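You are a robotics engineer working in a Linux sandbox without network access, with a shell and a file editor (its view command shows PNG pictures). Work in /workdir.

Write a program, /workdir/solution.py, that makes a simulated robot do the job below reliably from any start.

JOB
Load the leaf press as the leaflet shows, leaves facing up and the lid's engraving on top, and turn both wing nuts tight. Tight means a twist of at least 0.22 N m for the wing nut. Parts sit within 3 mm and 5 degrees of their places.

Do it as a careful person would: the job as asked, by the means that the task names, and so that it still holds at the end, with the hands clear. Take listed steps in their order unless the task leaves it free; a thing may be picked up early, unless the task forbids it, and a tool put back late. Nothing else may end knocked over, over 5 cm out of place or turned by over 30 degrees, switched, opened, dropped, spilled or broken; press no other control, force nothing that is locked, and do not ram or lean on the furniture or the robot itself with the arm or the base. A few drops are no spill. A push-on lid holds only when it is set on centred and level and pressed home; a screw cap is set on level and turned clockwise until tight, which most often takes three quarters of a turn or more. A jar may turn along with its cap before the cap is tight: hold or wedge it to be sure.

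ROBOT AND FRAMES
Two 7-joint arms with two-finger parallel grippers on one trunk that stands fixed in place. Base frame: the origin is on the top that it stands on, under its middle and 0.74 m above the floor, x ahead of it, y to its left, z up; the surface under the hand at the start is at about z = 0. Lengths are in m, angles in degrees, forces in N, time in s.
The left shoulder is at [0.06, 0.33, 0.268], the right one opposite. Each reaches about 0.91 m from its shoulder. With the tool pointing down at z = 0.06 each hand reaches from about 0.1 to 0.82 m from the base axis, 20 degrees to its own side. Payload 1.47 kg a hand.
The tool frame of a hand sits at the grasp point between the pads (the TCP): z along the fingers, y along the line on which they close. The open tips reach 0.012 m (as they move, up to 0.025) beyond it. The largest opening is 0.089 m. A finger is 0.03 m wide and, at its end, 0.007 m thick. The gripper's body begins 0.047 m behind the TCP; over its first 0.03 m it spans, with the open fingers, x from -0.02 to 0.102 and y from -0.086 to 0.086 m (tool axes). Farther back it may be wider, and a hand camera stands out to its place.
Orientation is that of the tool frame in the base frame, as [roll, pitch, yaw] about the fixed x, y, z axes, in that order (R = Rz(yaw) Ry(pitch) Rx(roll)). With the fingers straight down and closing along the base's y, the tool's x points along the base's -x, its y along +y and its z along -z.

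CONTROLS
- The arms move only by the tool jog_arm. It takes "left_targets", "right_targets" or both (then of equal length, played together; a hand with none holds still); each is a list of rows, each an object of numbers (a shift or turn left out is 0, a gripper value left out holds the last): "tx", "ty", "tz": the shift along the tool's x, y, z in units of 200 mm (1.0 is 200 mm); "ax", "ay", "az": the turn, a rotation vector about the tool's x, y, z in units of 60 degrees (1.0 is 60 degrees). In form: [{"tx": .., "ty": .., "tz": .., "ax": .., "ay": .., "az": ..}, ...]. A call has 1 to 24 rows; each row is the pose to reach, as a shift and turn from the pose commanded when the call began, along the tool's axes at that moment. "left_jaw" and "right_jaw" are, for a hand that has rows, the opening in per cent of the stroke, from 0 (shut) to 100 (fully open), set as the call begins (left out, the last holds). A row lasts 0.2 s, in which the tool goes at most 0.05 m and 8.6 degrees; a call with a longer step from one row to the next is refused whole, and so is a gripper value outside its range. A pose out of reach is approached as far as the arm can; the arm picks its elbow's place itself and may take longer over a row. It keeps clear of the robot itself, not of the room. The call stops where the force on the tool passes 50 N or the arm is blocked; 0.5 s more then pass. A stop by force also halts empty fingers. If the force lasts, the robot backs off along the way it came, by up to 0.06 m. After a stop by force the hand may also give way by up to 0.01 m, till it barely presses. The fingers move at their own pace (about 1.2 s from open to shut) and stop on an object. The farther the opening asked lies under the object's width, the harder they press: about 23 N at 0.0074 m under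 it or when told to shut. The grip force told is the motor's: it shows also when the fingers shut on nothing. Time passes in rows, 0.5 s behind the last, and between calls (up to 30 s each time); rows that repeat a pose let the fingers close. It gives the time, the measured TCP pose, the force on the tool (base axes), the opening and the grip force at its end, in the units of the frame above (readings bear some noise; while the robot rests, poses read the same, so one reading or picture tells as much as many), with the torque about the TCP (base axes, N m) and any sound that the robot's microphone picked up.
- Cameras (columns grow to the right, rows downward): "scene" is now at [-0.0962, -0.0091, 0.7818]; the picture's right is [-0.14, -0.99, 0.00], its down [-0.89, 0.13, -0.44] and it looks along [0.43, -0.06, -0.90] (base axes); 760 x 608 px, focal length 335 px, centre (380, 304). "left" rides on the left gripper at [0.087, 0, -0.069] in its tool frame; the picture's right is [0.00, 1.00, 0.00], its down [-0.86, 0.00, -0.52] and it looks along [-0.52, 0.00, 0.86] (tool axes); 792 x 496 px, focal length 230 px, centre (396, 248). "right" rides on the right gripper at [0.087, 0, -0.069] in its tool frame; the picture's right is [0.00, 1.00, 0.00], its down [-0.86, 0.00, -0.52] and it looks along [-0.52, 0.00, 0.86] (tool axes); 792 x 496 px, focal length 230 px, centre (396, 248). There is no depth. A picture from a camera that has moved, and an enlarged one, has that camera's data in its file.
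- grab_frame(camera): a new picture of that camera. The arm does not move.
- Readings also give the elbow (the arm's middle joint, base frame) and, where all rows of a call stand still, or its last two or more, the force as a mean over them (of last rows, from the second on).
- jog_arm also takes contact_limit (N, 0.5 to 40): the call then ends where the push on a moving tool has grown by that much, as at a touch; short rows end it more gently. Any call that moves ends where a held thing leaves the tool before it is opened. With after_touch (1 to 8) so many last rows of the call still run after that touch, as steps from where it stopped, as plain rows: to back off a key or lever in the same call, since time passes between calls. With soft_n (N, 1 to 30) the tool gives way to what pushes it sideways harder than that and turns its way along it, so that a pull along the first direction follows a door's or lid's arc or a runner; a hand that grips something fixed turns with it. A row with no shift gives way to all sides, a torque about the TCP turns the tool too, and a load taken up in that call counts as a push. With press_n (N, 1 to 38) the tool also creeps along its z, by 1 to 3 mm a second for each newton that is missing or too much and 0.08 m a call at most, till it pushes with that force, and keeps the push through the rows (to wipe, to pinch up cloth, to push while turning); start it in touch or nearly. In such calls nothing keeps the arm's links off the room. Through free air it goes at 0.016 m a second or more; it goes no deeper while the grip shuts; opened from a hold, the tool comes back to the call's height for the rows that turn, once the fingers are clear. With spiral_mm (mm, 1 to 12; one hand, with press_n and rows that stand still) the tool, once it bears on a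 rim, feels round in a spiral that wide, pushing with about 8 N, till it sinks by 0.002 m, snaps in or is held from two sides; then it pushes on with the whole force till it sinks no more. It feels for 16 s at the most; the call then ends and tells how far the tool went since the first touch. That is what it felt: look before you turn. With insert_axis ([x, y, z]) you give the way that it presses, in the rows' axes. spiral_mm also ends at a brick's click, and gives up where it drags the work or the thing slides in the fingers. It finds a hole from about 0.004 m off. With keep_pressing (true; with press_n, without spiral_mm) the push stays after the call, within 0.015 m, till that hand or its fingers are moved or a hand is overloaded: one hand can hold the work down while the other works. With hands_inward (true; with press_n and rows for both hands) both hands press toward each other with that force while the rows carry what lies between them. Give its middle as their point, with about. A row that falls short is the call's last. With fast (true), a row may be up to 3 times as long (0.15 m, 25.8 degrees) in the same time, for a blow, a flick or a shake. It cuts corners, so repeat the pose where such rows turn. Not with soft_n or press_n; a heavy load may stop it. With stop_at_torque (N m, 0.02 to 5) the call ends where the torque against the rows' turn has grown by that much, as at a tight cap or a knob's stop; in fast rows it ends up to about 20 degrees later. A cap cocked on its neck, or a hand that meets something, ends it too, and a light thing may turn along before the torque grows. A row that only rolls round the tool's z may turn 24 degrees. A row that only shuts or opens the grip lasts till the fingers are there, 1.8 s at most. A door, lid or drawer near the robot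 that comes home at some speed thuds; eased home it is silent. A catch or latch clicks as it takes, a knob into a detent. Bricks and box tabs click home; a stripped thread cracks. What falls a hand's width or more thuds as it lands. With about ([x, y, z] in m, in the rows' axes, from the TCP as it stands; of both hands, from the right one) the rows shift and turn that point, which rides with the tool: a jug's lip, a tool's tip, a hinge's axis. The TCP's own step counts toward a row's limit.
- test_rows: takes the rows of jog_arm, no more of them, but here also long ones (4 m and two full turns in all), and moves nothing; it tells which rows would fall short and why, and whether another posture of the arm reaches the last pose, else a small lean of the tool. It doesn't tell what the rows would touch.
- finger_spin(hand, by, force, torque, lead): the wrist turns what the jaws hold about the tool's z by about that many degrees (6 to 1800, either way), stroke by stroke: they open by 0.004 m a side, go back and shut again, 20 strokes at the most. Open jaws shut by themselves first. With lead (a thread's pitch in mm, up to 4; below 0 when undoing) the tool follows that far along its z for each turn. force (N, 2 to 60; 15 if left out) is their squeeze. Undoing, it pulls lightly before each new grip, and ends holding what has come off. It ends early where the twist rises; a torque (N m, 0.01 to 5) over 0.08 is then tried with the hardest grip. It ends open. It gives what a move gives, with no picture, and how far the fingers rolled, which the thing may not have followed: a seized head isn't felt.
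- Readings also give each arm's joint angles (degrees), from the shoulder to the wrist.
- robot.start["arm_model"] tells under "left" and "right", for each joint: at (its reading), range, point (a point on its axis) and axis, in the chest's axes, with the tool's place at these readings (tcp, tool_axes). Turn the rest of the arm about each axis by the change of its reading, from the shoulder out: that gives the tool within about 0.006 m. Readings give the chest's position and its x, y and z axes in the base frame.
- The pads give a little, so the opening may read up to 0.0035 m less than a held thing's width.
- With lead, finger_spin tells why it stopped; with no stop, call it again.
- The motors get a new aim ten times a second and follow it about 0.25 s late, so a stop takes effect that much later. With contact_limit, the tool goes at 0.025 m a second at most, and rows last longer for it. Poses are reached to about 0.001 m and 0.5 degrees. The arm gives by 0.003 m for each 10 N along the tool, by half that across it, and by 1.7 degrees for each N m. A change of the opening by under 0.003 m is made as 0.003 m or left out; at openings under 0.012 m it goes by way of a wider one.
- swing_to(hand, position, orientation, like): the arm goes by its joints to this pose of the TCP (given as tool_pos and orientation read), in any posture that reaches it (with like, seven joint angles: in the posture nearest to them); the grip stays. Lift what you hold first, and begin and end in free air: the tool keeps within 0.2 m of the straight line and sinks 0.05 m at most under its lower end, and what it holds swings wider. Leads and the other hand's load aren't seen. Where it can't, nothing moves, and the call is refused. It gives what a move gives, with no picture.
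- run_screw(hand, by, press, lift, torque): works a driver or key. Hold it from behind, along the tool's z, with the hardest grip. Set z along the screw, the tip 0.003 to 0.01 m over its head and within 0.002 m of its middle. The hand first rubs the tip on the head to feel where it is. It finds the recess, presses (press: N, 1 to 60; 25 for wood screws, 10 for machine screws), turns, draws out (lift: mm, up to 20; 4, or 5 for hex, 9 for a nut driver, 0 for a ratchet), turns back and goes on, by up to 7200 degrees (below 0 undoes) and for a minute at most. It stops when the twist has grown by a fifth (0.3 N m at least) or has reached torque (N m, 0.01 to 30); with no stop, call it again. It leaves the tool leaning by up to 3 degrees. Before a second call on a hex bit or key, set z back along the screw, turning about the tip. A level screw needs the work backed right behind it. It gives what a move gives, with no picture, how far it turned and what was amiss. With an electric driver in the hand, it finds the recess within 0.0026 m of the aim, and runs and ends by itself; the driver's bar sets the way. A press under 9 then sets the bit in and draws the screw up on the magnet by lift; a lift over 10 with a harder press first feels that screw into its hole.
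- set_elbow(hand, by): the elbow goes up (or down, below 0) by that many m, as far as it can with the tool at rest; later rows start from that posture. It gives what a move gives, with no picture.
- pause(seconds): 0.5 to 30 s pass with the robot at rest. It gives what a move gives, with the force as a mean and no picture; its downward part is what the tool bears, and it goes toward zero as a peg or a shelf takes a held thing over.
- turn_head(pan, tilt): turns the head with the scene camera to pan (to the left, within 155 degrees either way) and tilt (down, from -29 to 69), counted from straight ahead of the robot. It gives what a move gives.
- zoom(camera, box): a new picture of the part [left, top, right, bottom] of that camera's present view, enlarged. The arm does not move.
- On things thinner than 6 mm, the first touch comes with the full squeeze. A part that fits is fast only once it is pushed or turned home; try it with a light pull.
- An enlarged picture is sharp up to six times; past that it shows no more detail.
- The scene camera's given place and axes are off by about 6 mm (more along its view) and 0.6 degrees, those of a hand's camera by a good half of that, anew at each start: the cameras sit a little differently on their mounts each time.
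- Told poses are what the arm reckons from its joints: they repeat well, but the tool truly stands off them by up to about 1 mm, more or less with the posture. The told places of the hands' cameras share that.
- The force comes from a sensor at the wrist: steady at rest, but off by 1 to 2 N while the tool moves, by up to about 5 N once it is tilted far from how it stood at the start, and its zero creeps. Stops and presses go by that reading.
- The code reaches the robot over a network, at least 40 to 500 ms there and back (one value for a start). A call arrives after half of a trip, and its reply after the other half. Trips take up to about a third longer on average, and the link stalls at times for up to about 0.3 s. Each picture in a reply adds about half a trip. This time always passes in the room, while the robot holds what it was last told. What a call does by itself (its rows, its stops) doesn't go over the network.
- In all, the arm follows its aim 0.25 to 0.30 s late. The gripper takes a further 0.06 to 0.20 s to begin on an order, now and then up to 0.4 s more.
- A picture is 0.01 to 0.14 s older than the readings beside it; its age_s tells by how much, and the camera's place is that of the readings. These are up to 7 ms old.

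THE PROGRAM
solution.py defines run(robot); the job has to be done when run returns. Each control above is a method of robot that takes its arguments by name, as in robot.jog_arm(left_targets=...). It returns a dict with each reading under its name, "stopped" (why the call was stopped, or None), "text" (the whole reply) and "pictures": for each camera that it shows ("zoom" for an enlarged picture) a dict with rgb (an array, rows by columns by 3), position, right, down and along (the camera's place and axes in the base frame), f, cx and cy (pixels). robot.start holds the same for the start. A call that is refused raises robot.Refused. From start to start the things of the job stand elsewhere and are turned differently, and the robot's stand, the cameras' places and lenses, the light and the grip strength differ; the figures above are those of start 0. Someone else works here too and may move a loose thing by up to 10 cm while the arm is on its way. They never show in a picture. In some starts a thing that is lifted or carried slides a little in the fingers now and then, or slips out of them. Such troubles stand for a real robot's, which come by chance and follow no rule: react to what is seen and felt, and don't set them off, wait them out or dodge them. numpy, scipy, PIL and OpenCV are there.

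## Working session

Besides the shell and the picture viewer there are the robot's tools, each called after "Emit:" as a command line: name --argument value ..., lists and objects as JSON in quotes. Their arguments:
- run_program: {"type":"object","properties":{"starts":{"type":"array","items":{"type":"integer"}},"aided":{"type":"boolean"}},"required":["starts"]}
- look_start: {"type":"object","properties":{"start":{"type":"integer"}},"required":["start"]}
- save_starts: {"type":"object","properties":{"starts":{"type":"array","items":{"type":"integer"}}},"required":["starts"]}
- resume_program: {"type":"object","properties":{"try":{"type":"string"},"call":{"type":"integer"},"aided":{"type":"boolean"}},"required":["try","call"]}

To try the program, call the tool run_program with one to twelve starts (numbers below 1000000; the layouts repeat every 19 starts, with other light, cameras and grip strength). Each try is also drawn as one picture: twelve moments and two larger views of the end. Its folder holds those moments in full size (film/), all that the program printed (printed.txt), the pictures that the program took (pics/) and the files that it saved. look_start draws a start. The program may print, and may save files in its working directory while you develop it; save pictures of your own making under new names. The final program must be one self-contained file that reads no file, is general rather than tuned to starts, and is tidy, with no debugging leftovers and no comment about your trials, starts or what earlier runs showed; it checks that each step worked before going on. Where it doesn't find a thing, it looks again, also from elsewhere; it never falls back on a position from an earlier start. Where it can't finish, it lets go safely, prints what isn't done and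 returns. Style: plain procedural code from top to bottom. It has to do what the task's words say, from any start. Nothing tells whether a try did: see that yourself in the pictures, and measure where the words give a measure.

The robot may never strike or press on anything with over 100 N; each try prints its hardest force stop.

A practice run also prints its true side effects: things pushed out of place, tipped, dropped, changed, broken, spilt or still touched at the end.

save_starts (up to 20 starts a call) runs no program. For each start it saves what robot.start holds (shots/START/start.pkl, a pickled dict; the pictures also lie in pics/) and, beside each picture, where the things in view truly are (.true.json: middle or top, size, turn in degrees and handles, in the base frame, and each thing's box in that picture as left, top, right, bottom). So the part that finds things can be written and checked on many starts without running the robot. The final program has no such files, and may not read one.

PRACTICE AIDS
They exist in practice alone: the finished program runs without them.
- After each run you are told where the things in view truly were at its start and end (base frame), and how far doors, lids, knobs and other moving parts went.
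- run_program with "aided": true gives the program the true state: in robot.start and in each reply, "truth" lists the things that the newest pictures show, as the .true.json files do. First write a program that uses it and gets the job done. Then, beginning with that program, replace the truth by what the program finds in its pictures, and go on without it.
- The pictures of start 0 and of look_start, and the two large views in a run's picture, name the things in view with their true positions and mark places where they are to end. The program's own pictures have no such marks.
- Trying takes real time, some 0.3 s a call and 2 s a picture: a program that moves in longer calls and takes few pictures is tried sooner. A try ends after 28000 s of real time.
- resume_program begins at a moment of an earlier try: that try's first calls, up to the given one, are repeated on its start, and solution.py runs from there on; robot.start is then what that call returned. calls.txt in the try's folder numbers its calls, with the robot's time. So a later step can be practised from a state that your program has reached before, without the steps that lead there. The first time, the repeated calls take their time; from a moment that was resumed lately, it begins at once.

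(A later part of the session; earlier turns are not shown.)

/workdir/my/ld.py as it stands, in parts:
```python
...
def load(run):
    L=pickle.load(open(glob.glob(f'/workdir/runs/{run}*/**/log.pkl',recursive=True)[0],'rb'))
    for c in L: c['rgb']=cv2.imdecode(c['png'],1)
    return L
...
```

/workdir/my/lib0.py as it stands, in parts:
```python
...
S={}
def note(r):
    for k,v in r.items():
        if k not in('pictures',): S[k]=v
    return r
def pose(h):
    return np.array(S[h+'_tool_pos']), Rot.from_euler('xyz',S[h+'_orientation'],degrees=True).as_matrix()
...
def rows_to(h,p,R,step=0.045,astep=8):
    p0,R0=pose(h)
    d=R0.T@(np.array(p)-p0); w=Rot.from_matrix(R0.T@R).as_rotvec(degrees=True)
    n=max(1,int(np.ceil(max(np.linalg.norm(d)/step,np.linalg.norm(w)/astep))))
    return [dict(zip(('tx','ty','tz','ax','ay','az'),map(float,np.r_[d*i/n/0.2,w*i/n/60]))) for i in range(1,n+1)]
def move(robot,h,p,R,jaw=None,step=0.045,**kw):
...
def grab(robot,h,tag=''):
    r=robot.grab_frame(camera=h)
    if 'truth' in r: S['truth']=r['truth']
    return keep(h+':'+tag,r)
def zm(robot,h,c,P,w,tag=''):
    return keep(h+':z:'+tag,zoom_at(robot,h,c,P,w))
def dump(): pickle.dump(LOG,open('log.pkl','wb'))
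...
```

```bash
cd /workdir; grep -v -e '^left_' -e '^chest' -e '^head' runs/004_start0/printed.txt | cut -c1-900
```

```text
move left [0.3  0.33 0.3 ] -> [0.2998, 0.33, 0.2995] [-179.9, 0.0, 180.0] [25.1, -51.2, -16.3, 143.5, -12.5, 86.6, -164.5] [0.2, -0.2, 0.4] 0.0889 None []
TAKEN  taken
move right [ 0.33 -0.11  0.13] -> [0.33, -0.1098, 0.1298] [180.0, 0.0, 89.8] [54.8, -15.3, -15.8, 149.8, -5.8, 45.1, -46.1] [0.2, 0.0, 0.2] 0.0889 None []
step [ 0.03 -0.03  0.13] err [-0.   0.  -0.1] [-0.   0.  -0.1] [180.0, 0.0, 89.8] [180.0, 0.0, 89.8]
step [ 0.02 -0.11  0.07] err [-0.   0.1 -0.2] [-0.   0.1 -0.2] [180.0, 0.0, 89.8] [180.0, 0.0, 89.8]
step [ 0.26  0.19 -0.14] err [-0.3 -0.1 -0.1] [-0.3 -0.1 -0.1] [180.0, 0.0, 89.8] [180.0, 0.0, 89.8]
step [-0.25 -0.12  0.01] err [-0.1  0.1 -0.1] [-0.1  0.1 -0.1] [180.0, 0.0, 89.8] [180.0, 0.0, 89.8]
step [-0.47 -0.04 -0.25] err [-0.7  0.2  0.2] [-0.8  0.2  0.1] [180.0, 0.0, 89.8] [180.0, 0.0, 89.8]
step [-0.37 -0.27 -0.16] err [-0.4  0.5  0.2] [-0.4  0.5  0.2] [180.0, 0.0, 89.8] [180.0, 0.0, 89.8]
step [ 0.21  0.52 -0.06] err [-0.6 -0.   0.3] [-0.6 -0.   0.3] [180.0, 0.0, 89.8] [180.0, 0.0, 89.8]
step [ 0.68 -0.33  0.18] err [-0.2  0.6  0.4] [-0.3  0.5  0.4] [180.0, 0.0, 89.8] [180.0, 0.0, 89.8]
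step [ 0.45  0.05 -0.37] err [-0.7  0.6 -0.5] [-0.7  0.7 -0.4] [180.0, 0.0, 89.8] [180.0, 0.0, 89.8]
step [-0.46 -0.23  0.11] err [-0.2  1.  -0.5] [-0.2  1.  -0.5] [180.0, 0.0, 89.8] [180.0, 0.0, 89.8]
step [-1.01 -0.21 -0.16] err [-0.3  0.7 -0.3] [-0.2  0.7 -0.4] [180.0, 0.0, 89.8] [180.0, 0.0, 89.8]
step [0.54 0.21 0.36] err [-0.7  0.5 -0.7] [-0.7  0.5 -0.7] [180.0, 0.0, 89.8] [180.0, 0.0, 89.8]
step [-0.65 -0.13  0.78] err [ 0.3  0.5 -0.2] [ 0.3  0.5 -0.3] [180.0, 0.0, 89.8] [180.0, 0.0, 89.8]
step [ 1.49 -1.26  1.51] err [ 0.  -0.  -0.7] [-0.1  0.1 -0.8] [180.0, 0.0, 89.8] [180.0, 0.0, 89.8]
step [6.73 3.91 1.32] err [-0.3  0.6  0.5] [-0.4  0.6  0.4] [-179.9, 0.0, 89.8] [180.0, 0.0, 89.8]
step [-1.57  7.29  9.8 ] err [-0.5  0.4 -0.3] [-0.6  0.2 -0.4] [-179.9, 0.0, 89.8] [180.0, 0.0, 89.8]
step [9.01 6.58 1.79] err [0.1 0.  0.7] [-0.1 -0.1  0.6] [-179.9, 0.0, 89.8] [180.0, 0.0, 89.8]
step [-6.04 -0.02  3.28] err [-0.2  0.2 -0.1] [-0.3 -0.   0.1] [180.0, -0.1, 89.8] [180.0, 0.0, 89.8]
step [-28.    11.85   0.  ] err [-0.8 -0.2  0.4] [-0.6 -0.1  0.3] [-179.9, -0.1, 89.9] [180.0, 0.0, 89.8]
step [ 20.88 -28.     0.  ] err [-0.3 -0.   0.1] [-0.5  0.4  0.1] [180.0, 0.0, 89.8] [180.0, 0.0, 89.8]
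step [-13.09 -28.     0.  ] err [-0.3  0.2 -0.5] [-0.8  0.4 -0.1] [179.9, -0.1, 89.9] [180.0, 0.0, 89.8]
step [-14.88   9.87   0.  ] err [-0.3  0.5  0.3] [0.  0.5 0.2] [-179.9, -0.1, 89.9] [180.0, 0.0, 89.8]
real 50.25532388687134 49.7
vert [-0.6 -0.1 -0.5] [-179.9, 0.0, 89.8]
vert [-0.5  0.1  0.1] [180.0, 0.0, 89.8]
vert [-0.4  0.1 -0.3] [-179.9, 0.0, 89.8]
vert [-0.4  0.2  0.3] [180.0, 0.0, 89.8]
vert [-0.4 -0.   0. ] [-179.9, 0.0, 89.8]
vert [-0.6  0.3 -0.1] [180.0, 0.0, 89.8]
roll [-0.6  0.6 -0.4] [180.0, 0.0, -0.2] [38.5, -18.8, -1.1, 156.9, -0.5, 41.9, 38.0] [[180.0, -260.0]]
roll [-0.7  0.4  0.1] [180.0, 0.0, 90.2] [54.0, -19.5, -17.4, 156.9, -8.6, 42.2, -46.2] [[270.0, -170.0]]
roll [-0.6  0.7 -0.1] [179.9, 0.0, -0.3] [40.6, -18.7, -3.3, 156.9, -1.7, 41.9, 38.9] [[180.0, -260.0]]
roll [-0.3  0.2  0.3] [-180.0, 0.0, 90.1] [53.0, -19.4, -16.2, 156.9, -8.0, 42.1, -46.6] [[270.0, -170.0]]
TEST [0.183, -0.386, 0.04] {'stopped': None, 'text': 'right hand would fall short: row 1 (row 1: joint 2, 4 at its end (1 is at the shoulder); short by 0.086 m and 0.0 degrees; no clear posture reaches the last pose from here; it does with the tool turned by [0.0, 30.0, 0.0] degrees about the base axes)', 'right hand would fall short': 'row 1 (row 1: joint 2, 4 at its end (1 is at the shoulder); short by 0.086 m and 0.0 degrees; no clear posture reaches the last pose from here; it does with the tool turned by [0.0, 30.0, 0.0] degrees about the base axes)', 'pictures': {}}
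TEST [0.152, -0.272, 0.03] {'stopped': None, 'text': 'right hand would fall short: row 1 (row 1: joint 4 at its end (1 is at the shoulder); short by 0.065 m and 0.0 degrees; no clear posture reaches the last pose from here)', 'right hand would fall short': 'row 1 (row 1: joint 4 at its end (1 is at the shoulder); short by 0.065 m and 0.0 degrees; no clear posture reaches the last pose from here)', 'pictures': {}}
TEST [0.144, -0.451, 0.03] {'stopped': None, 'text': 'right hand would fall short: row 1 (row 1: joint 2, 4 at its end (1 is at the shoulder); short by 0.164 m and 40.0 degrees; another posture of the arm reaches the last pose)', 'right hand would fall short': 'row 1 (row 1: joint 2, 4 at its end (1 is at the shoulder); short by 0.164 m and 40.0 degrees; another posture of the arm reaches the last pose)', 'pictures': {}}
TEST [0.9, 0.3, 0.03] {'stopped': None, 'text': 'right hand would fall short: row 1 (row 1: the arm is stretched; short by 0.329 m and 40.0 degrees; no clear posture reaches the last pose from here)', 'right hand would fall short': 'row 1 (row 1: the arm is stretched; short by 0.329 m and 40.0 degrees; no clear posture reaches the last pose from here)', 'pictures': {}}
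TEST [0.33, -0.11, 0.1] {'stopped': None, 'text': 'every row is in reach', 'every row is in reach': '', 'pictures': {}}
TEST [0.33, -0.11, 0.1] {'stopped': None, 'text': 'every row is in reach', 'every row is in reach': '', 'pictures': {}}
TEST [0.33, -0.11, 0.1] {'stopped': None, 'text': 'every row is in reach', 'every row is in reach': '', 'pictures': {}}
time: 73.1
right_tool_pos: [0.4061, -0.1088, 0.1496]
right_orientation: [-179.9, 0.0, 90.1]
right_ft_force: [0.3, 0.2, -0.2]
right_wrist_torque: [-0.03, 0.04, 0.01]
right_opening: 0.0889
right_gripper_force: 0.0
right_joint angles: [38.6, -5.1, -6.0, 136.4, -0.6, 48.7, -57.0]
right_elbow: [0.084, -0.3181, 0.5649]
move right [ 0.406 -0.109  0.036] -> [0.406, -0.1095, 0.0367] [-179.9, 0.0, 90.1] [37.8, 10.1, -5.1, 141.4, 1.9, 28.7, -59.0] [-0.2, 0.0, -0.1] 0.0707 None []
move right [ 0.406 -0.109  0.036] -> [0.4057, -0.1088, 0.0355] [179.7, 0.0, 89.8] [37.9, 10.2, -5.1, 141.6, 1.6, 28.0, -58.3] [0.4, 0.1, 0.1] 0.0541 None []
time: 75.8
right_tool_pos: [0.4057, -0.1088, 0.0355]
right_orientation: [179.7, 0.0, 89.8]
right_ft_force: [0.4, 0.1, 0.1]
right_wrist_torque: [-0.05, 0.06, 0.03]
right_opening: 0.0541
right_gripper_force: 22.4
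right_joint angles: [37.9, 10.2, -5.1, 141.6, 1.6, 28.0, -58.3]
right_elbow: [0.144, -0.2699, 0.5469]
right joints allow a turn about the tool's z of: [280.0, -120.0]
time: 77.1
right_tool_pos: [0.4057, -0.1088, 0.0355]
right_orientation: [179.7, 0.0, 89.8]
right_ft_force: [0.3, -0.1, 0.6]
right_mean force: [0.35, -0.05, 0.28]
right_wrist_torque: [-0.04, 0.04, 0.03]
right_opening: 0.0541
right_gripper_force: 22.3
right_joint angles: [37.9, 10.2, -5.1, 141.6, 1.6, 28.0, -58.3]
right_elbow: [0.144, -0.2699, 0.5469]
right joints allow a turn about the tool's z of: [280.0, -120.0]
move right [ 0.406 -0.109  0.12 ] -> [0.4061, -0.1096, 0.1201] [180.0, -0.1, 89.7] [37.4, -1.9, -5.0, 138.6, 0.0, 43.3, -57.3] [-0.1, -0.3, -1.1] 0.0541 None []
{'name': 'press base', 'centre': [0.407, -0.11, 0.126], 'size': [0.18, 0.054, 0.064], 'yaw': 90.0, 'tilt': 0, 'foot_top_z': [0.094, 0.158]}
move right [ 0.29  -0.109  0.12 ] -> [0.2897, -0.1093, 0.1196] [-179.9, -0.1, 90.2] [41.9, -19.7, 1.9, 156.2, 1.1, 43.5, -47.3] [0.0, 0.1, -0.9] 0.0541 None []
move right [ 0.29  -0.109  0.045] -> [0.2907, -0.1091, 0.0456] [180.0, 0.2, 90.2] [41.3, -5.9, 2.6, 159.4, 0.3, 26.5, -46.6] [0.0, 0.1, -1.4] 0.0541 None []
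move right [ 0.29  -0.109  0.03 ] -> [0.2904, -0.1091, 0.0355] [-179.9, 0.1, 90.2] [41.3, -3.7, 2.6, 159.7, 0.4, 24.1, -46.6] [0.0, -0.5, 0.7] 0.0541 stopped in row 8 (right hand): the force on the tool changed by as much as was asked; the commanded pose now lies on the row's line, as far along as the tool got []
time: 82.7
right_tool_pos: [0.2904, -0.1091, 0.0355]
right_orientation: [-179.9, 0.1, 90.2]
right_ft_force: [0.0, -0.5, 0.7]
right_wrist_torque: [0.04, 0.05, 0.05]
right_opening: 0.0541
right_gripper_force: 22.3
right_joint angles: [41.3, -3.7, 2.6, 159.7, 0.4, 24.1, -46.6]
right_elbow: [0.084, -0.306, 0.5639]
right joints allow a turn about the tool's z of: [220.0, -130.0]
stopped in row 8 (right hand): the force on the tool changed by as much as was asked; the commanded pose now lies on the row's line, as far along as the tool got
move right [ 0.2904 -0.1091  0.0355] -> [0.2904, -0.1091, 0.0355] [-179.9, 0.1, 89.7] [41.2, -3.7, 2.7, 159.7, 0.4, 24.1, -46.1] [0.2, 0.3, 0.3] 0.0715 None []
move right [ 0.29  -0.109  0.15 ] -> [0.2893, -0.1096, 0.1501] [179.6, -0.3, 90.1] [41.3, -24.2, 2.6, 154.1, 1.4, 49.6, -47.3] [-0.1, -0.2, 0.0] 0.0715 None []
[{'name': 'press base', 'centre': [0.291, -0.109, 0.041], 'size': [0.18, 0.054, 0.064], 'yaw': 90.0, 'tilt': 0, 'foot_top_z': [0.009, 0.073]}, {'name': 'felt pad', 'centre': [0.421, 0.1, 0.024], 'size': [0.18, 0.054, 0.006], 'yaw': -89.0, 'tilt': 0, 'foot_top_z': [0.021, 0.027]}, {'name': 'red leaf blotter', 'centre': [0.327, -0.325, 0.024], 'size': [0.18, 0.054, 0.005], 'yaw': -89.0, 'tilt': 0, 'foot_top_z': [0.021, 0.026]}, {'name': 'yellow leaf blotter', 'centre': [0.225, 0.098, 0.024], 'size': [0.18, 0.054, 0.005], 'yaw': -89.0, 'tilt': 0, 'foot_top_z': [0.021, 0.026]}, {'name': 'green leaf blotter', 'centre': [0.425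, -0.324, 0.024], 'size': [0.18, 0.054, 0.005], 'yaw': -89.0, 'tilt': 0, 'foot_top_z': [0.021, 0.026]}, {'name': 'felt pad', 'centre': [0.229, -0.326, 0.024], 'size': [0.18, 0.054, 0.006], 'yaw': -89.0, 'tilt': 0, 'foot_top_z': [0.021, 0.027]}, {'name': 'press lid', 'cent
real 97.71450424194336 85.3
```

```bash
cd /workdir/my; cat > kin.py <<'E'
import pickle,numpy as np
from scipy.spatial.transform import Rotation as Rot
np.set_printoptions(precision=3,suppress=True,linewidth=200)
AM=pickle.load(open('/workdir/shots/0/start.pkl','rb'))['arm_model']
def down(yaw,tilt=0):
    return (Rot.from_euler('z',yaw,degrees=True)*Rot.from_euler('y',180+tilt,degrees=True)).as_matrix()
def fk(h,q):
    m=AM[h]; R=np.eye(3); t=np.array([0,0,.268]); P=[];A=[]
    for a,p,q0,qi in zip(m['axis'],m['point'],m['at'],q):
        a=np.array(a)/np.linalg.norm(a); p=np.array(p); P.append(R@p+t); A.append(R@a)
        Q=Rot.from_rotvec(a*np.radians(qi-q0)).as_matrix(); t=t+R@(p-Q@p); R=R@Q
    return R@m['tcp']+t, R@np.array(m['tool_axes']).T, np.array(P),np.array(A)
def ik(h,p,R,q):
    q=np.array(q,float); lo,hi=np.array(AM[h]['range']).T
    for i in range(150):
        pp,RR,P,A=fk(h,q); e=np.r_[p-pp,.2*Rot.from_matrix(R@RR.T).as_rotvec()]
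        if np.linalg.norm(e)<2e-4: return q
        J=np.vstack([np.cross(A,pp-P).T,.2*A.T]); free=np.ones(7)
        for k in range(3):
            Jf=J*free; dq=np.degrees(Jf.T@np.linalg.solve(Jf@Jf.T+1e-4*np.eye(6),e)); dq*=min(1,12/abs(dq).max())
            b=(q+dq>hi-3)|(q+dq<lo+3)
            if not b.any(): break
            free[b]=0
        q=np.clip(q+dq,lo+3,hi-3)
if __name__=='__main__':
    print(fk('right',[41.3,-3.7,2.6,159.7,0.4,24.1,-46.6])[:2])
    for r in(.24,.22,.2,.18,.16,.14,.12):
        p=np.array([.06+r,-.33,.045])
        for nm,s in(('norm',[0,-10,0,160,0,30,-90]),('flip',[0,-10,0,165,170,-20,90]),('sideA',[70,-90,-85,160,-85,90,-120]),('sideB',[-70,-90,85,160,85,90,-60]),('midA',[40,-45,-50,170,-50,50,-100])):
            q=ik('right',p,down(-90),s)
            if q is not None: print(r,nm,q.round(),'elbow',fk('right',q)[2][3],'wrist',fk('right',q)[2][5])
    for yaw in (0,45,90,135,180,-135,-90,-45):
      for s in ([0,0,0,130,0,-40,0],[0,10,0,120,80,90,0],[0,10,0,120,-80,90,0],[0,10,0,120,170,130,0],[0,10,0,120,80,90,120],[0,10,0,120,-80,90,-120],[0,10,0,120,80,90,-120],[0,10,0,120,-80,90,120]):
        q=ik('right',np.array([.32,-.1,.09]),down(yaw,-80),s)
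        if q is not None: print('horiz',yaw,q.round(),'elbow',fk('right',q)[2][3],'wrist',fk('right',q)[2][5])
    print(down(0,-80))
E
python3 kin.py
```

```text
(array([ 0.29 , -0.109,  0.036]), array([[-0.002,  1.   , -0.001],
       [ 1.   ,  0.002, -0.001],
       [-0.001, -0.001, -1.   ]]))
0.24 norm [ -0. -23.  -0. 175.  -0.  28. -90.] elbow [-0.004 -0.33   0.559] wrist [ 0.224 -0.33   0.292]
0.24 flip [-35.   7.  38. 145. 171. -29. 101.] elbow [ 0.143 -0.348  0.553] wrist [ 0.375 -0.315  0.292]
0.24 sideA [ 65. -87. -83. 167. -82.  88. -37.] elbow [-0.014 -0.617  0.292] wrist [ 0.254 -0.391  0.292]
0.24 sideB [ -65.  -87.   83.  167.   82.   88. -143.] elbow [-0.014 -0.043  0.292] wrist [ 0.254 -0.269  0.292]
0.24 midA [ 38. -30. -51. 172. -43.  35. -62.] elbow [-0.008 -0.436  0.538] wrist [ 0.233 -0.366  0.292]
0.22 norm [ 19. -30. -29. 178. -27.  32. -73.] elbow [-0.034 -0.39   0.544] wrist [ 0.207 -0.352  0.292]
0.22 flip [ 111.   -9. -105.  150.  163.  -29.  111.] elbow [ 0.127 -0.365  0.556] wrist [ 0.351 -0.303  0.292]
0.22 sideA [ 60. -87. -82. 171. -82.  88. -39.] elbow [-0.042 -0.609  0.29 ] wrist [ 0.232 -0.389  0.292]
0.22 sideB [ -60.  -87.   82.  171.   82.   88. -141.] elbow [-0.042 -0.051  0.29 ] wrist [ 0.232 -0.271  0.292]
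0.22 midA [ 33. -36. -49. 176. -45.  38. -61.] elbow [-0.037 -0.441  0.526] wrist [ 0.213 -0.367  0.292]
0.2 norm [ 40. -52. -62. 178. -61.  53. -52.] elbow [-0.076 -0.506  0.466] wrist [ 0.2   -0.377  0.292]
0.2 flip [ 85.  -4. -82. 153. 172. -27. 100.] elbow [ 0.111 -0.346  0.561] wrist [ 0.334 -0.316  0.292]
0.2 sideA [ 54. -88. -81. 175. -81.  89. -41.] elbow [-0.072 -0.596  0.286] wrist [ 0.21  -0.387  0.292]
0.2 sideB [ -54.  -88.   81.  175.   81.   89. -139.] elbow [-0.072 -0.064  0.286] wrist [ 0.21  -0.273  0.292]
0.2 midA [ 42. -55. -65. 178. -64.  56. -50.] elbow [-0.078 -0.519  0.452] wrist [ 0.201 -0.378  0.292]
0.18 flip [ 48.  -5. -44. 157. 172. -27. 101.] elbow [ 0.094 -0.347  0.563] wrist [ 0.315 -0.316  0.292]
0.16 flip [ 34.  -9. -30. 161. 171. -26. 103.] elbow [ 0.076 -0.35   0.565] wrist [ 0.294 -0.313  0.292]
0.14 flip [ 24. -12. -20. 165. 171. -26. 103.] elbow [ 0.057 -0.351  0.565] wrist [ 0.274 -0.313  0.292]
0.12 flip [ 23. -16. -17. 169. 170. -27. 106.] elbow [ 0.036 -0.357  0.564] wrist [ 0.253 -0.309  0.292]
horiz 0 [ 153. -101. -132.  168.  149.  144.  -82.] elbow [ 0.328 -0.421  0.175] wrist [ 0.079 -0.175  0.143]
horiz 0 [  41.   17.   39.  162. -100.   90.   -7.] elbow [ 0.131 -0.223  0.537] wrist [ 0.09  -0.109  0.207]
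horiz 0 [ 160.  -93. -124.  170.  171.  148.  -67.] elbow [ 0.348 -0.391  0.224] wrist [ 0.082 -0.17   0.162]
horiz 0 [-19. -88. 124. 140. 170. -20. 131.] elbow [-0.204 -0.194  0.247] wrist [ 0.068 -0.043  0.084]
horiz 0 [  33.   19.   47.  162. -102.   93.   -7.] elbow [ 0.149 -0.227  0.533] wrist [ 0.09  -0.109  0.207]
horiz 0 [   5.  -94.  135.  165.   59.   16. -102.] elbow [-0.232 -0.32   0.21 ] wrist [ 0.074 -0.174  0.118]
horiz 0 [-25. -80. 135. 144. 135. -24. 170.] elbow [-0.192 -0.173  0.284] wrist [ 0.064 -0.087  0.059]
horiz 45 [ 114. -110. -148.  176.  -41.  -71.   68.] elbow [ 0.19  -0.557  0.125] wrist [ 0.102 -0.218  0.161]
horiz 45 [-65.  37.  64. 178. 144.  68. -36.] elbow [ 0.184 -0.488  0.488] wrist [ 0.187 -0.296  0.194]
horiz 45 [ 154.   58.  -55.  177. -143.   67.   58.] elbow [-0.16  -0.175  0.396] wrist [ 0.107 -0.221  0.172]
horiz 45 [-68.  40.  64. 177. 142.  66. -39.] elbow [ 0.183 -0.504  0.476] wrist [ 0.189 -0.298  0.191]
horiz 45 [-66.  38.  64. 178. 143.  67. -36.] elbow [ 0.184 -0.491  0.485] wrist [ 0.187 -0.296  0.193]
horiz 45 [ -27.  -57.  125.  178. -144.   68.   56.] elbow [-0.152 -0.172  0.405] wrist [ 0.108 -0.222  0.174]
horiz 45 [-64.  35.  65. 178. 145.  69. -34.] elbow [ 0.185 -0.477  0.495] wrist [ 0.186 -0.294  0.195]
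horiz 45 [ 111.  -43. -117.  177.  141.   64.  -41.] elbow [ 0.181 -0.516  0.466] wrist [ 0.19 -0.3   0.19]
horiz 90 [ 24.  17. -23. 157.  91.  86.   8.] elbow [ 0.188 -0.296  0.535] wrist [ 0.31  -0.33   0.207]
horiz 90 [  0.  15.  -0. 157.  89.  80.   8.] elbow [ 0.188 -0.329  0.537] wrist [ 0.31  -0.33   0.207]
horiz 90 [ -4.  15.   4. 157.  88.  79.   8.] elbow [ 0.188 -0.335  0.537] wrist [ 0.31  -0.33   0.207]
horiz 90 [  2.  15.  -2. 157.  89.  81.   8.] elbow [ 0.188 -0.327  0.537] wrist [ 0.31  -0.33   0.207]
horiz 90 [ -0.  15.   0. 157.  89.  80.   8.] elbow [ 0.188 -0.33   0.537] wrist [ 0.31  -0.33   0.207]
horiz 90 [ 120.  -71. -138.  139. -131.  -35. -170.] elbow [ 0.235 -0.565  0.324] wrist [ 0.333 -0.356  0.059]
horiz 90 [  1.  15.  -1. 157.  89.  80.   8.] elbow [ 0.188 -0.328  0.537] wrist [ 0.31  -0.33   0.207]
horiz 90 [ 24.  17. -23. 157.  91.  86.   8.] elbow [ 0.188 -0.296  0.535] wrist [ 0.31  -0.33   0.207]
horiz 135 [ -7.  33.  14. 125.  47.  90.  22.] elbow [ 0.263 -0.34   0.485] wrist [ 0.463 -0.283  0.202]
horiz 135 [  6.  32.   1. 124.  51.  94.  19.] elbow [ 0.26  -0.309  0.487] wrist [ 0.466 -0.28   0.204]
horiz 135 [  1.  33.   6. 124.  49.  92.  20.] elbow [ 0.261 -0.321  0.487] wrist [ 0.465 -0.281  0.203]
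horiz 135 [ 18.  33. -12. 124.  55.  99.  16.] elbow [ 0.257 -0.277  0.485] wrist [ 0.468 -0.277  0.205]
horiz 135 [  2.  32.   5. 124.  50.  93.  20.] elbow [ 0.261 -0.318  0.487] wrist [ 0.465 -0.281  0.203]
horiz 135 [ 63.  61. -64. 120.  75. 135.   0.] elbow [ 0.222 -0.111  0.388] wrist [ 0.482 -0.263  0.208]
horiz 135 [  8.  32.  -1. 124.  51.  95.  18.] elbow [ 0.26  -0.303  0.487] wrist [ 0.466 -0.28   0.204]
horiz 135 [  0.  33.   7. 124.  49.  92.  20.] elbow [ 0.262 -0.323  0.487] wrist [ 0.464 -0.282  0.203]
horiz 180 [ -6.  57.  37.  93.   9. 109.  36.] elbow [ 0.33  -0.329  0.394] wrist [ 0.552 -0.144  0.194]
horiz 180 [ 18.  49.   7.  92.  23. 115.  19.] elbow [ 0.302 -0.246  0.42 ] wrist [ 0.551 -0.125  0.204]
horiz 180 [ 14.  50.  12.  92.  21. 113.  22.] elbow [ 0.307 -0.26   0.419] wrist [ 0.551 -0.128  0.202]
horiz 180 [ 38.  51. -18.  90.  33. 121.   7.] elbow [ 0.275 -0.185  0.413] wrist [ 0.55  -0.11   0.207]
horiz 180 [ 10.  50.  16.  92.  19. 112.  24.] elbow [ 0.311 -0.271  0.416] wrist [ 0.551 -0.131  0.201]
horiz 180 [ 41.  52. -22.  90.  34. 123.   6.] elbow [ 0.271 -0.176  0.41 ] wrist [ 0.55  -0.107  0.207]
horiz 180 [ 20.  49.   4.  92.  24. 115.  18.] elbow [ 0.299 -0.24   0.42 ] wrist [ 0.55  -0.123  0.204]
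horiz 180 [  6.  51.  21.  93.  17. 112.  26.] elbow [ 0.315 -0.283  0.414] wrist [ 0.551 -0.134  0.2  ]
horiz -135 [ 12.  70.  48.  75. -22. 133.  28.] elbow [ 0.333 -0.233  0.336] wrist [0.509 0.038 0.199]
horiz -135 [ 35.  57.  12.  76.  -7. 127.   5.] elbow [ 0.279 -0.164  0.383] wrist [0.487 0.058 0.208]
horiz -135 [ 30.  59.  19.  76. -10. 128.   9.] elbow [ 0.291 -0.178  0.378] wrist [0.491 0.054 0.207]
horiz -135 [ 16.  66.  40.  75. -18. 131.  22.] elbow [ 0.323 -0.218  0.352] wrist [0.504 0.043 0.202]
horiz -135 [ 41.  57.   3.  76.  -4. 127.   0.] elbow [ 0.265 -0.149  0.385] wrist [0.483 0.062 0.208]
horiz -135 [ 35.  57.  12.  76.  -7. 127.   5.] elbow [ 0.28  -0.165  0.383] wrist [0.487 0.058 0.207]
horiz -135 [ 23.  61.  28.  76. -13. 129.  15.] elbow [ 0.306 -0.196  0.369] wrist [0.497 0.049 0.205]
horiz -90 [-76. -63. 129.  98.  -3. 103. -47.] elbow [ 0.031 -0.052  0.37 ] wrist [0.265 0.134 0.184]
horiz -90 [ 50.  48.  16.  95. -35. 118. -11.] elbow [ 0.212 -0.128  0.425] wrist [0.306 0.13  0.207]
horiz -90 [ 41.  51.  28.  94. -40. 122.  -5.] elbow [ 0.24  -0.144  0.415] wrist [0.313 0.13  0.207]
horiz -90 [ 47.  49.  20.  95. -37. 119.  -9.] elbow [ 0.221 -0.133  0.423] wrist [0.308 0.13  0.207]
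horiz -90 [ 41.  51.  27.  94. -40. 122.  -5.] elbow [ 0.239 -0.143  0.416] wrist [0.313 0.13  0.207]
horiz -90 [ 34.  54.  36.  93. -43. 126.  -1.] elbow [ 0.26  -0.156  0.404] wrist [0.318 0.13  0.208]
horiz -45 [-24. -90. 110. 134.  19.  63. -79.] elbow [-0.186 -0.164  0.248] wrist [0.097 0.017 0.147]
horiz -45 [ 44.  36.  36. 128. -66. 108. -10.] elbow [ 0.19  -0.165  0.479] wrist [0.148 0.053 0.207]
horiz -45 [-61. -81. 125. 102. 171. -65. 125.] elbow [-0.047 -0.053  0.286] wrist [0.187 0.121 0.09 ]
horiz -45 [ 46.  35.  33. 128. -65. 106. -11.] elbow [ 0.181 -0.162  0.482] wrist [0.147 0.053 0.206]
horiz -45 [-46. -50. 124. 133. -28.  67. -40.] elbow [-0.077 -0.125  0.435] wrist [0.12 0.03 0.19]
horiz -45 [ 36.  41.  45. 127. -69. 113.  -8.] elbow [ 0.217 -0.172  0.466] wrist [0.15  0.055 0.207]
[[-0.174  0.     0.985]
 [ 0.     1.     0.   ]
 [-0.985  0.    -0.174]]/workdir/my/kin.py:20: RuntimeWarning: divide by zero encountered in scalar divide
  Jf=J*free; dq=np.degrees(Jf.T@np.linalg.solve(Jf@Jf.T+1e-4*np.eye(6),e)); dq*=min(1,12/abs(dq).max())
```

```bash
cd /workdir; cat my/lib0.py > solution.py; cat >> solution.py <<'E'
def probe(robot,h,p,R):
    t=robot.test_rows(**{h+'_targets':rows_to(h,p,R,5,360)})['text']
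    return 'R' if 'every row' in t else 'P' if 'another posture' in t else 'l' if 'tool turned' in t else '.'
def swing(robot,h,p,R,like):
    try:
        r=note(robot.swing_to(hand=h,position=list(map(float,p)),orientation=list(map(float,Rot.from_matrix(R).as_euler('xyz',degrees=True))),like=like))
        print('swing',h,p,like,'->',S[h+'_tool_pos'],S[h+'_orientation'],S[h+'_joint angles'],r['stopped'],S['time']); return True
    except robot.Refused as e: print('REFUSED',h,p,like,e)
def run(robot):
    note(robot.start); t0=time.time()
    move(robot,'left',[0.3,0.33,0.3],down(0),jaw=50)
    move(robot,'right',[0.33,-0.33,0.2],down(-90),jaw=75); note(robot.pause(seconds=1))
    for x in(.183,.2,.215,.23):
        print('plate',x,[''.join(probe(robot,'right',[x,-.33+dy,.043],down(yaw)) for yaw in(-90,90)) for dy in(0.04,0,-.05,-.1)],time.time()-t0)
    for p,yaw,like in(([.229,-.326,.16],-90,[0,-5,0,150,170,-30,100]),([.229,-.326,.16],90,[0,-5,0,150,170,-30,-80]),([.2,-.42,.16],-90,[-30,-5,0,150,170,-30,100]),([.229,-.326,.16],-90,[50,-88,-80,170,-80,90,-40])):
        if swing(robot,'right',p,down(yaw),like):
            print(robot.test_rows(right_targets=rows_to('right',[p[0],p[1],.043],down(yaw)))['text'])
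            move(robot,'right',[p[0],p[1],.06],down(yaw)); move(robot,'right',p,down(yaw)); move(robot,'right',[.33,-.12,.16],down(yaw))
            move(robot,'right',[.33,-.3,.2],down(yaw))
    swing(robot,'right',[.33,-.33,.2],down(-90),[0,-20,0,140,0,50,-90])
    move(robot,'right',[0.33,-0.33,0.2],down(-90),jaw=50); note(robot.pause(seconds=1))
    P=[(.152,-.272),(.171,-.306),(.109,-.231),(.144,-.451),(.143,-.515),(.128,-.04),(.117,-.138)]
    for p in P: print('right nut',p,''.join(probe(robot,'right',[*p,.025],down(yaw)) for yaw in range(-180,180,45)),time.time()-t0)
    swing(robot,'right',[.1,-.68,.3],down(-150),[-80,-20,0,120,0,80,-90])
    move(robot,'left',[0.3,-0.05,0.2],down(90))
    for p in P[:3]+P[5:]+[(.132,0),(.16,.125)]: print('left nut',p,''.join(probe(robot,'left',[*p,.025],down(yaw)) for yaw in range(-180,180,45)),time.time()-t0)
    for x in(.183,.2,.215,.23):
        print('left plate',x,[''.join(probe(robot,'left',[x,-.33+dy,.043],down(yaw)) for yaw in(-90,90)) for dy in(0.04,0,-.03)],time.time()-t0)
E
```

```text
(no output)
```

Emit:
run_program --starts '[0]'

```text
start 0: the program ran to its end; ended at 79 s after 200 calls; force stops 0; side effects: none; picture: runs/005_start0/film.png
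truly, at the start (base frame, m): press base middle [0.406, -0.109, 0.041], turned 90.0 degrees; felt pad middle [0.421, 0.1, 0.024], turned -89.0 degrees; red leaf blotter middle [0.327, -0.325, 0.024], turned -89.0 degrees; yellow leaf blotter middle [0.225, 0.098, 0.024], turned -89.0 degrees; green leaf blotter middle [0.425, -0.324, 0.024], turned -89.0 degrees; felt pad middle [0.229, -0.326, 0.024], turned -89.0 degrees; press lid middle [0.323, 0.099, 0.027], turned -89.0 degrees; steel washer middle [0.23, -0.088, 0.02], turned -89.0 degrees; steel washer middle [0.231, -0.14, 0.02], turned -89.0 degrees; wing nut middle [0.345, -0.117, 0.016], turned -36.0 degrees; wing nut middle [0.128, -0.04, 0.007], turned 7.0 degrees; leaf press leaflet middle [0.618, -0.121, 0.133], turned -91.0 degrees; teal project board middle [0.325, -0.113, 0.011], turned -89.0 degrees; letter n block middle [0.4, 0.268, 0.021], turned -84.0 degrees; letter y block middle [0.325, 0.268, 0.021], turned -84.0 degrees; letter o block middle [0.4, 0.33, 0.021], turned -95.0 degrees
truly, at the end (base frame, m): press base middle [0.406, -0.109, 0.041], turned 90.0 degrees; felt pad middle [0.421, 0.1, 0.024], turned -89.0 degrees; red leaf blotter middle [0.327, -0.325, 0.024], turned -89.0 degrees; yellow leaf blotter middle [0.225, 0.098, 0.024], turned -89.0 degrees; green leaf blotter middle [0.425, -0.324, 0.024], turned -89.0 degrees; felt pad middle [0.229, -0.326, 0.024], turned -89.0 degrees; press lid middle [0.323, 0.099, 0.027], turned -89.0 degrees; steel washer middle [0.23, -0.088, 0.02], turned -89.0 degrees; steel washer middle [0.231, -0.14, 0.02], turned -89.0 degrees; wing nut middle [0.345, -0.117, 0.016], turned -36.0 degrees; wing nut middle [0.128, -0.04,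 0.007], turned 7.0 degrees; teal project board middle [0.325, -0.113, 0.011], turned -89.0 degrees; leaf press leaflet middle [0.618, -0.121, 0.133], turned -91.0 degrees; letter y block middle [0.325, 0.268, 0.021], turned -84.0 degrees; letter h block middle [0.25, 0.268, 0.021], turned -95.0 degrees; letter n block middle [0.4, 0.268, 0.021], turned -84.0 degrees
9, 0.16] [179.9, 0.1, 90.1] [51.3, -89.6, -40.9, 170.7, -41.4, 96.6, -45.0] None 48.9
right hand would fall short: row 3 (row 3: joint 2, 4 at its end (1 is at the shoulder); short by 0.006 m and 0.0 degrees; another posture of the arm reaches the last pose)
move right [ 0.229 -0.326  0.06 ] -> [0.2289, -0.3254, 0.0603] [180.0, -0.2, 90.1] [45.4, -99.0, -75.3, 181.1, -74.9, 98.6, -43.6] [0.4, -0.2, 0.4] 0.0668 None []
move right [ 0.229 -0.326  0.16 ] -> [0.2293, -0.3269, 0.1603] [179.8, 0.2, 89.5] [61.6, -98.7, -44.9, 169.3, -46.9, 106.2, -35.9] [0.3, -0.3, 0.4] 0.0668 None []
move right [ 0.33 -0.12  0.16] -> [0.3288, -0.1184, 0.1593] [-179.6, 0.1, 90.4] [113.6, -54.6, -66.5, 144.0, -50.7, 74.1, -10.9] [-0.1, -0.2, 0.6] 0.0668 None []
move right [ 0.33 -0.3   0.2 ] -> [0.33, -0.3008, 0.1996] [179.9, -0.3, 89.8] [79.7, -77.3, -52.7, 150.4, -51.2, 95.4, -33.4] [0.4, -0.3, -0.1] 0.0668 None []
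swing right [0.33, -0.33, 0.2] [0, -20, 0, 140, 0, 50, -90] -> [0.3296, -0.3302, 0.2002] [180.0, 0.0, 89.9] [1.1, -40.0, -1.0, 155.8, -0.8, 64.2, -89.2] None 57.4
move right [ 0.33 -0.33  0.2 ] -> [0.3308, -0.3296, 0.1998] [180.0, 0.0, 89.9] [1.2, -39.8, -1.0, 155.8, -0.8, 64.0, -89.1] [-0.2, 0.0, -0.1] 0.0447 None []
right nut (0.152, -0.272) ll...... 88.8506989479065
right nut (0.171, -0.306) ll...l.. 95.27439880371094
right nut (0.109, -0.231) .lll..ll 101.89695715904236
right nut (0.144, -0.451) PPllPPPP 110.98940372467041
right nut (0.143, -0.515) RRRRPPRR 116.32189917564392
right nut (0.128, -0.04) RRRRRRRR 119.36055064201355
right nut (0.117, -0.138) RRRRRRPR 126.95637345314026
swing right [0.1, -0.68, 0.3] [-80, -20, 0, 120, 0, 80, -90] -> [0.1005, -0.6802, 0.2996] [179.9, 0.2, 29.9] [-65.4, -25.8, -14.7, 129.1, -6.6, 75.9, -106.9] None 68.2
move left [ 0.3  -0.05  0.2 ] -> [0.2993, -0.0494, 0.1995] [180.0, -0.2, -90.1] [20.3, -2.9, 36.9, 124.4, 2.2, 57.7, -34.1] [0.1, 0.1, 0.5] 0.0439 None []
left nut (0.152, -0.272) ll..l... 145.12374210357666
left nut (0.171, -0.306) ll...l.. 155.47955441474915
left nut (0.109, -0.231) lllll.ll 164.62923765182495
left nut (0.128, -0.04) RRRRRRRR 166.5846929550171
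left nut (0.117, -0.138) RRRRRRRR 168.57910895347595
left nut (0.132, 0) RRRRRRRR 172.0224359035492
left nut (0.16, 0.125) RRRRRRRR 176.07291340827942
left plate 0.183 ['ll', '..', 'll'] 184.16478443145752
left plate 0.2 ['ll', 'll', 'll'] 193.40658020973206
left plate 0.215 ['ll', 'll', 'll'] 202.77318239212036
left plate 0.23 ['RR', 'll', 'll'] 208.8347749710083
```

```bash
cd /workdir; cat runs/005_start0/printed.txt | cut -c1-400
```

```text
move left [0.3  0.33 0.3 ] -> [0.301, 0.3296, 0.301] [-180.0, 0.1, 180.0] [25.0, -50.9, -16.0, 143.2, -12.5, 86.6, -164.6] [0.0, -0.2, 0.4] 0.0439 None []
move right [ 0.33 -0.33  0.2 ] -> [0.3298, -0.3296, 0.2005] [179.8, 0.2, 89.6] [32.2, -45.7, -28.2, 155.1, -21.6, 68.3, -69.7] [0.4, 0.2, 0.3] 0.0668 None []
plate 0.183 ['..', '..', 'll', 'PP'] 17.485853672027588
plate 0.2 ['ll', 'll', 'PP', 'RR'] 23.58719539642334
plate 0.215 ['PP', 'll', 'PP', 'RR'] 30.604814291000366
plate 0.23 ['RR', 'RR', 'RR', 'RR'] 34.95886206626892
swing right [0.229, -0.326, 0.16] [0, -5, 0, 150, 170, -30, 100] -> [0.229, -0.3262, 0.1597] [-179.8, 0.0, 89.9] [23.4, -25.5, -15.8, 152.4, 171.5, -52.6, 104.3] None 16.1
every row is in reach
move right [ 0.229 -0.326  0.06 ] -> [0.2293, -0.3261, 0.0597] [179.9, 0.2, 90.1] [24.4, -9.3, -19.8, 159.0, 173.4, -29.9, 100.6] [0.0, 0.0, -0.1] 0.0668 None []
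move right [ 0.229 -0.326  0.16 ] -> [0.2286, -0.3265, 0.161] [179.9, -0.1, 90.1] [22.6, -25.9, -15.3, 152.5, 171.8, -52.7, 103.7] [-0.4, -0.1, 0.0] 0.0668 None []
move right [ 0.33 -0.12  0.16] -> [0.3309, -0.1196, 0.1595] [-179.9, -0.2, 89.8] [159.2, -20.2, -109.5, 118.9, 157.3, -56.2, 151.8] [0.4, -0.1, 0.1] 0.0668 None []
move right [ 0.33 -0.3   0.2 ] -> [0.3302, -0.3009, 0.2012] [179.7, -0.2, 90.1] [91.8, -29.4, -65.4, 131.8, 150.4, -64.3, 133.1] [0.3, -0.4, 0.0] 0.0668 None []
swing right [0.229, -0.326, 0.16] [0, -5, 0, 150, 170, -30, -80] -> [0.2286, -0.3257, 0.1599] [-180.0, 0.0, -89.8] [30.9, -26.9, -20.7, 152.8, 168.5, -53.1, -71.0] None 27.5
every row is in reach
move right [ 0.229 -0.326  0.06 ] -> [0.2292, -0.3262, 0.0596] [-179.9, -0.2, -90.3] [34.0, -10.2, -27.8, 159.3, 170.1, -30.0, -74.6] [0.0, 0.4, 0.2] 0.0668 None []
move right [ 0.229 -0.326  0.16 ] -> [0.2294, -0.327, 0.1608] [-179.9, 0.1, -89.9] [32.6, -27.3, -22.1, 152.7, 167.6, -53.3, -70.0] [-0.1, 0.1, -0.1] 0.0668 None []
move right [ 0.33 -0.12  0.16] -> [0.3301, -0.1192, 0.1598] [179.6, 0.2, -90.1] [157.0, -22.8, -105.5, 119.2, 154.2, -57.3, -25.0] [0.3, 0.1, 0.0] 0.0668 None []
move right [ 0.33 -0.3   0.2 ] -> [0.3295, -0.3006, 0.2002] [-179.9, 0.1, -89.8] [96.2, -34.8, -66.0, 132.7, 145.6, -67.1, -40.8] [-0.2, -0.1, -0.4] 0.0668 None []
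swing right [0.2, -0.42, 0.16] [-30, -5, 0, 150, 170, -30, 100] -> [0.2004, -0.4202, 0.1602] [179.9, 0.1, 89.9] [-11.2, -26.3, -15.0, 153.0, 171.6, -52.6, 70.5] None 37.1
every row is in reach
move right [ 0.2  -0.42  0.06] -> [0.1989, -0.4197, 0.0599] [-179.8, 0.0, 90.1] [-9.3, -9.9, -20.0, 159.7, 173.0, -30.0, 67.0] [0.3, 0.0, 0.4] 0.0668 None []
move right [ 0.2  -0.42  0.16] -> [0.2001, -0.4195, 0.1604] [-180.0, 0.1, 90.1] [-10.3, -26.4, -15.5, 153.0, 171.3, -52.8, 70.9] [0.2, -0.1, 0.2] 0.0668 None []
move right [ 0.33 -0.12  0.16] -> [0.3306, -0.1207, 0.1604] [-179.9, 0.0, 89.9] [159.6, -19.5, -110.2, 118.9, 157.9, -56.2, 151.0] [-0.5, 0.3, 0.0] 0.0668 None []
move right [ 0.33 -0.3   0.2 ] -> [0.3294, -0.3001, 0.1997] [180.0, -0.2, 90.0] [93.5, -31.2, -65.8, 132.2, 148.8, -65.1, 135.4] [-0.1, 0.1, 0.0] 0.0668 None []
swing right [0.229, -0.326, 0.16] [50, -88, -80, 170, -80, 90, -40] -> [0.2289, -0.3259, 0.16] [179.9, 0.1, 90.1] [51.3, -89.6, -40.9, 170.7, -41.4, 96.6, -45.0] None 48.9
right hand would fall short: row 3 (row 3: joint 2, 4 at its end (1 is at the shoulder); short by 0.006 m and 0.0 degrees; another posture of the arm reaches the last pose)
move right [ 0.229 -0.326  0.06 ] -> [0.2289, -0.3254, 0.0603] [180.0, -0.2, 90.1] [45.4, -99.0, -75.3, 181.1, -74.9, 98.6, -43.6] [0.4, -0.2, 0.4] 0.0668 None []
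move right [ 0.229 -0.326  0.16 ] -> [0.2293, -0.3269, 0.1603] [179.8, 0.2, 89.5] [61.6, -98.7, -44.9, 169.3, -46.9, 106.2, -35.9] [0.3, -0.3, 0.4] 0.0668 None []
move right [ 0.33 -0.12  0.16] -> [0.3288, -0.1184, 0.1593] [-179.6, 0.1, 90.4] [113.6, -54.6, -66.5, 144.0, -50.7, 74.1, -10.9] [-0.1, -0.2, 0.6] 0.0668 None []
move right [ 0.33 -0.3   0.2 ] -> [0.33, -0.3008, 0.1996] [179.9, -0.3, 89.8] [79.7, -77.3, -52.7, 150.4, -51.2, 95.4, -33.4] [0.4, -0.3, -0.1] 0.0668 None []
swing right [0.33, -0.33, 0.2] [0, -20, 0, 140, 0, 50, -90] -> [0.3296, -0.3302, 0.2002] [180.0, 0.0, 89.9] [1.1, -40.0, -1.0, 155.8, -0.8, 64.2, -89.2] None 57.4
move right [ 0.33 -0.33  0.2 ] -> [0.3308, -0.3296, 0.1998] [180.0, 0.0, 89.9] [1.2, -39.8, -1.0, 155.8, -0.8, 64.0, -89.1] [-0.2, 0.0, -0.1] 0.0447 None []
right nut (0.152, -0.272) ll...... 88.8506989479065
right nut (0.171, -0.306) ll...l.. 95.27439880371094
right nut (0.109, -0.231) .lll..ll 101.89695715904236
right nut (0.144, -0.451) PPllPPPP 110.98940372467041
right nut (0.143, -0.515) RRRRPPRR 116.32189917564392
right nut (0.128, -0.04) RRRRRRRR 119.36055064201355
right nut (0.117, -0.138) RRRRRRPR 126.95637345314026
swing right [0.1, -0.68, 0.3] [-80, -20, 0, 120, 0, 80, -90] -> [0.1005, -0.6802, 0.2996] [179.9, 0.2, 29.9] [-65.4, -25.8, -14.7, 129.1, -6.6, 75.9, -106.9] None 68.2
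move left [ 0.3  -0.05  0.2 ] -> [0.2993, -0.0494, 0.1995] [180.0, -0.2, -90.1] [20.3, -2.9, 36.9, 124.4, 2.2, 57.7, -34.1] [0.1, 0.1, 0.5] 0.0439 None []
left nut (0.152, -0.272) ll..l... 145.12374210357666
left nut (0.171, -0.306) ll...l.. 155.47955441474915
left nut (0.109, -0.231) lllll.ll 164.62923765182495
left nut (0.128, -0.04) RRRRRRRR 166.5846929550171
left nut (0.117, -0.138) RRRRRRRR 168.57910895347595
left nut (0.132, 0) RRRRRRRR 172.0224359035492
left nut (0.16, 0.125) RRRRRRRR 176.07291340827942
left plate 0.183 ['ll', '..', 'll'] 184.16478443145752
left plate 0.2 ['ll', 'll', 'll'] 193.40658020973206
left plate 0.215 ['ll', 'll', 'll'] 202.77318239212036
left plate 0.23 ['RR', 'll', 'll'] 208.8347749710083
```

```bash
cd /workdir; cat >> my/lib0.py <<'E'
def row(d,w=(0,0,0)): return dict(zip(('tx','ty','tz','ax','ay','az'),map(float,np.r_[np.array(d)/0.2,np.array(w)/60])))
def swing(robot,h,p,R,like):
    try:
        r=note(robot.swing_to(hand=h,position=list(map(float,p)),orientation=list(map(float,Rot.from_matrix(R).as_euler('xyz',degrees=True))),like=like))
        print('swing',h,p,like,'->',S[h+'_tool_pos'],S[h+'_orientation'],S[h+'_joint angles'],r['stopped'],S['time']); return True
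    except robot.Refused as e: print('REFUSED',h,p,like,e)
def jaw(robot,h,w):
    r=note(robot.jog_arm(**{h+'_targets':[row([0,0,0])],h+'_jaw':float(np.clip(w/0.089*100,0,100))})); print('jaw',w,S[h+'_opening'],S[h+'_gripper_force'],S[h+'_ft_force'],S['time']); return r
def nuts(): return [(t['centre'],t['yaw'],t['tilt'],t['foot_top_z']) for t in S['truth'] if t['name']=='wing nut']
def reach(w): return np.interp(w,[0,.0133,.0221,.0359,.0528,.0707,.0889],[.0243,.0252,.0253,.0245,.0223,.0185,.0125])
E
cat my/lib0.py > solution.py; cat >> solution.py <<'E'
def pinch(robot,h,n,ground):
    c,yaw=np.array(n[0]),n[1]; a=np.radians(yaw); ax=np.array([np.sin(a),-np.cos(a),0]); R=down(yaw+90)
    p=c+ax*(0.0025+0.007); p[2]=ground+0.06
    move(robot,h,p+[0,0,.05],R,jaw=52); move(robot,h,p,R)
    cc=grab(robot,h,'pre'); zm(robot,h,cc,c,132,'pre')
    p[2]=ground+reach(.046)+.004; move(robot,h,p,R); p[2]-=.008
    move(robot,h,p,R,step=.001,contact_limit=2)
    note(robot.jog_arm(**{h+'_targets':[row([0,0,-.0015])]})); print(S[h+'_tool_pos'],S[h+'_ft_force'])
    jaw(robot,h,0); cc=grab(robot,h,'grip'); zm(robot,h,cc,c,132,'grip'); print(nuts())
    p[2]=.13; move(robot,h,p,R); cc=grab(robot,h,'lift'); zm(robot,h,cc,p-[0,0,.018],132,'lift'); print(nuts(),S[h+'_opening'])
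def run(robot):
    note(robot.start); t0=time.time(); h='left'
    N=nuts(); print(N)
    swing(robot,'right',[.3,-.5,.3],down(-90),[-35,-30,0,130,0,80,-120])
    swing(robot,h,[.2,-.04,.2],down(97),[70,-10,0,130,0,60,-15])
    pinch(robot,h,N[1],0)
    move(robot,h,[.29,-.11,.1],down(97)); move(robot,h,[.29,-.11,.04],down(97)); move(robot,h,[.29,-.11,.03],down(97),step=.001,contact_limit=2)
    jaw(robot,h,.046); move(robot,h,[.29,-.11,.1],down(97)); note(robot.pause(seconds=3)); grab(robot,h,'put'); print(nuts())
    n=min(nuts(),key=lambda n:abs(n[0][0]-.29))
    pinch(robot,h,n,0.009)
    for yaw in (90,70,110):
        R=down(yaw+180,70)
        print(robot.test_rows(left_targets=rows_to(h,[.32,.1,.14],R,5,360))['text'])
    R=down(270,70)
    swing(robot,h,[.32,.06,.2],R,[0,10,0,150,80,80,165])
    cc=grab(robot,h,'horiz'); zm(robot,h,cc,pose(h)[0]+R@[-.008,0,.018],132,'horiz'); print(nuts())
    move(robot,h,[.323,.06,.08],R); move(robot,h,[.323,.06,.05],R,step=.001,contact_limit=2)
    cc=grab(robot,h,'set'); zm(robot,h,cc,pose(h)[0]+R@[-.008,0,.018],132,'set'); print(nuts())
    cs=grab(robot,'scene'); zm(robot,'scene',cs,[.323,.1,.06],200)
    jaw(robot,h,.05); move(robot,h,[.323,.07,.12],R)
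    cc=grab(robot,h,'rel'); zm(robot,h,cc,[.323,.045,.04],132,'rel'); print(nuts())
    dump()
E
```

```text
(no output)
```

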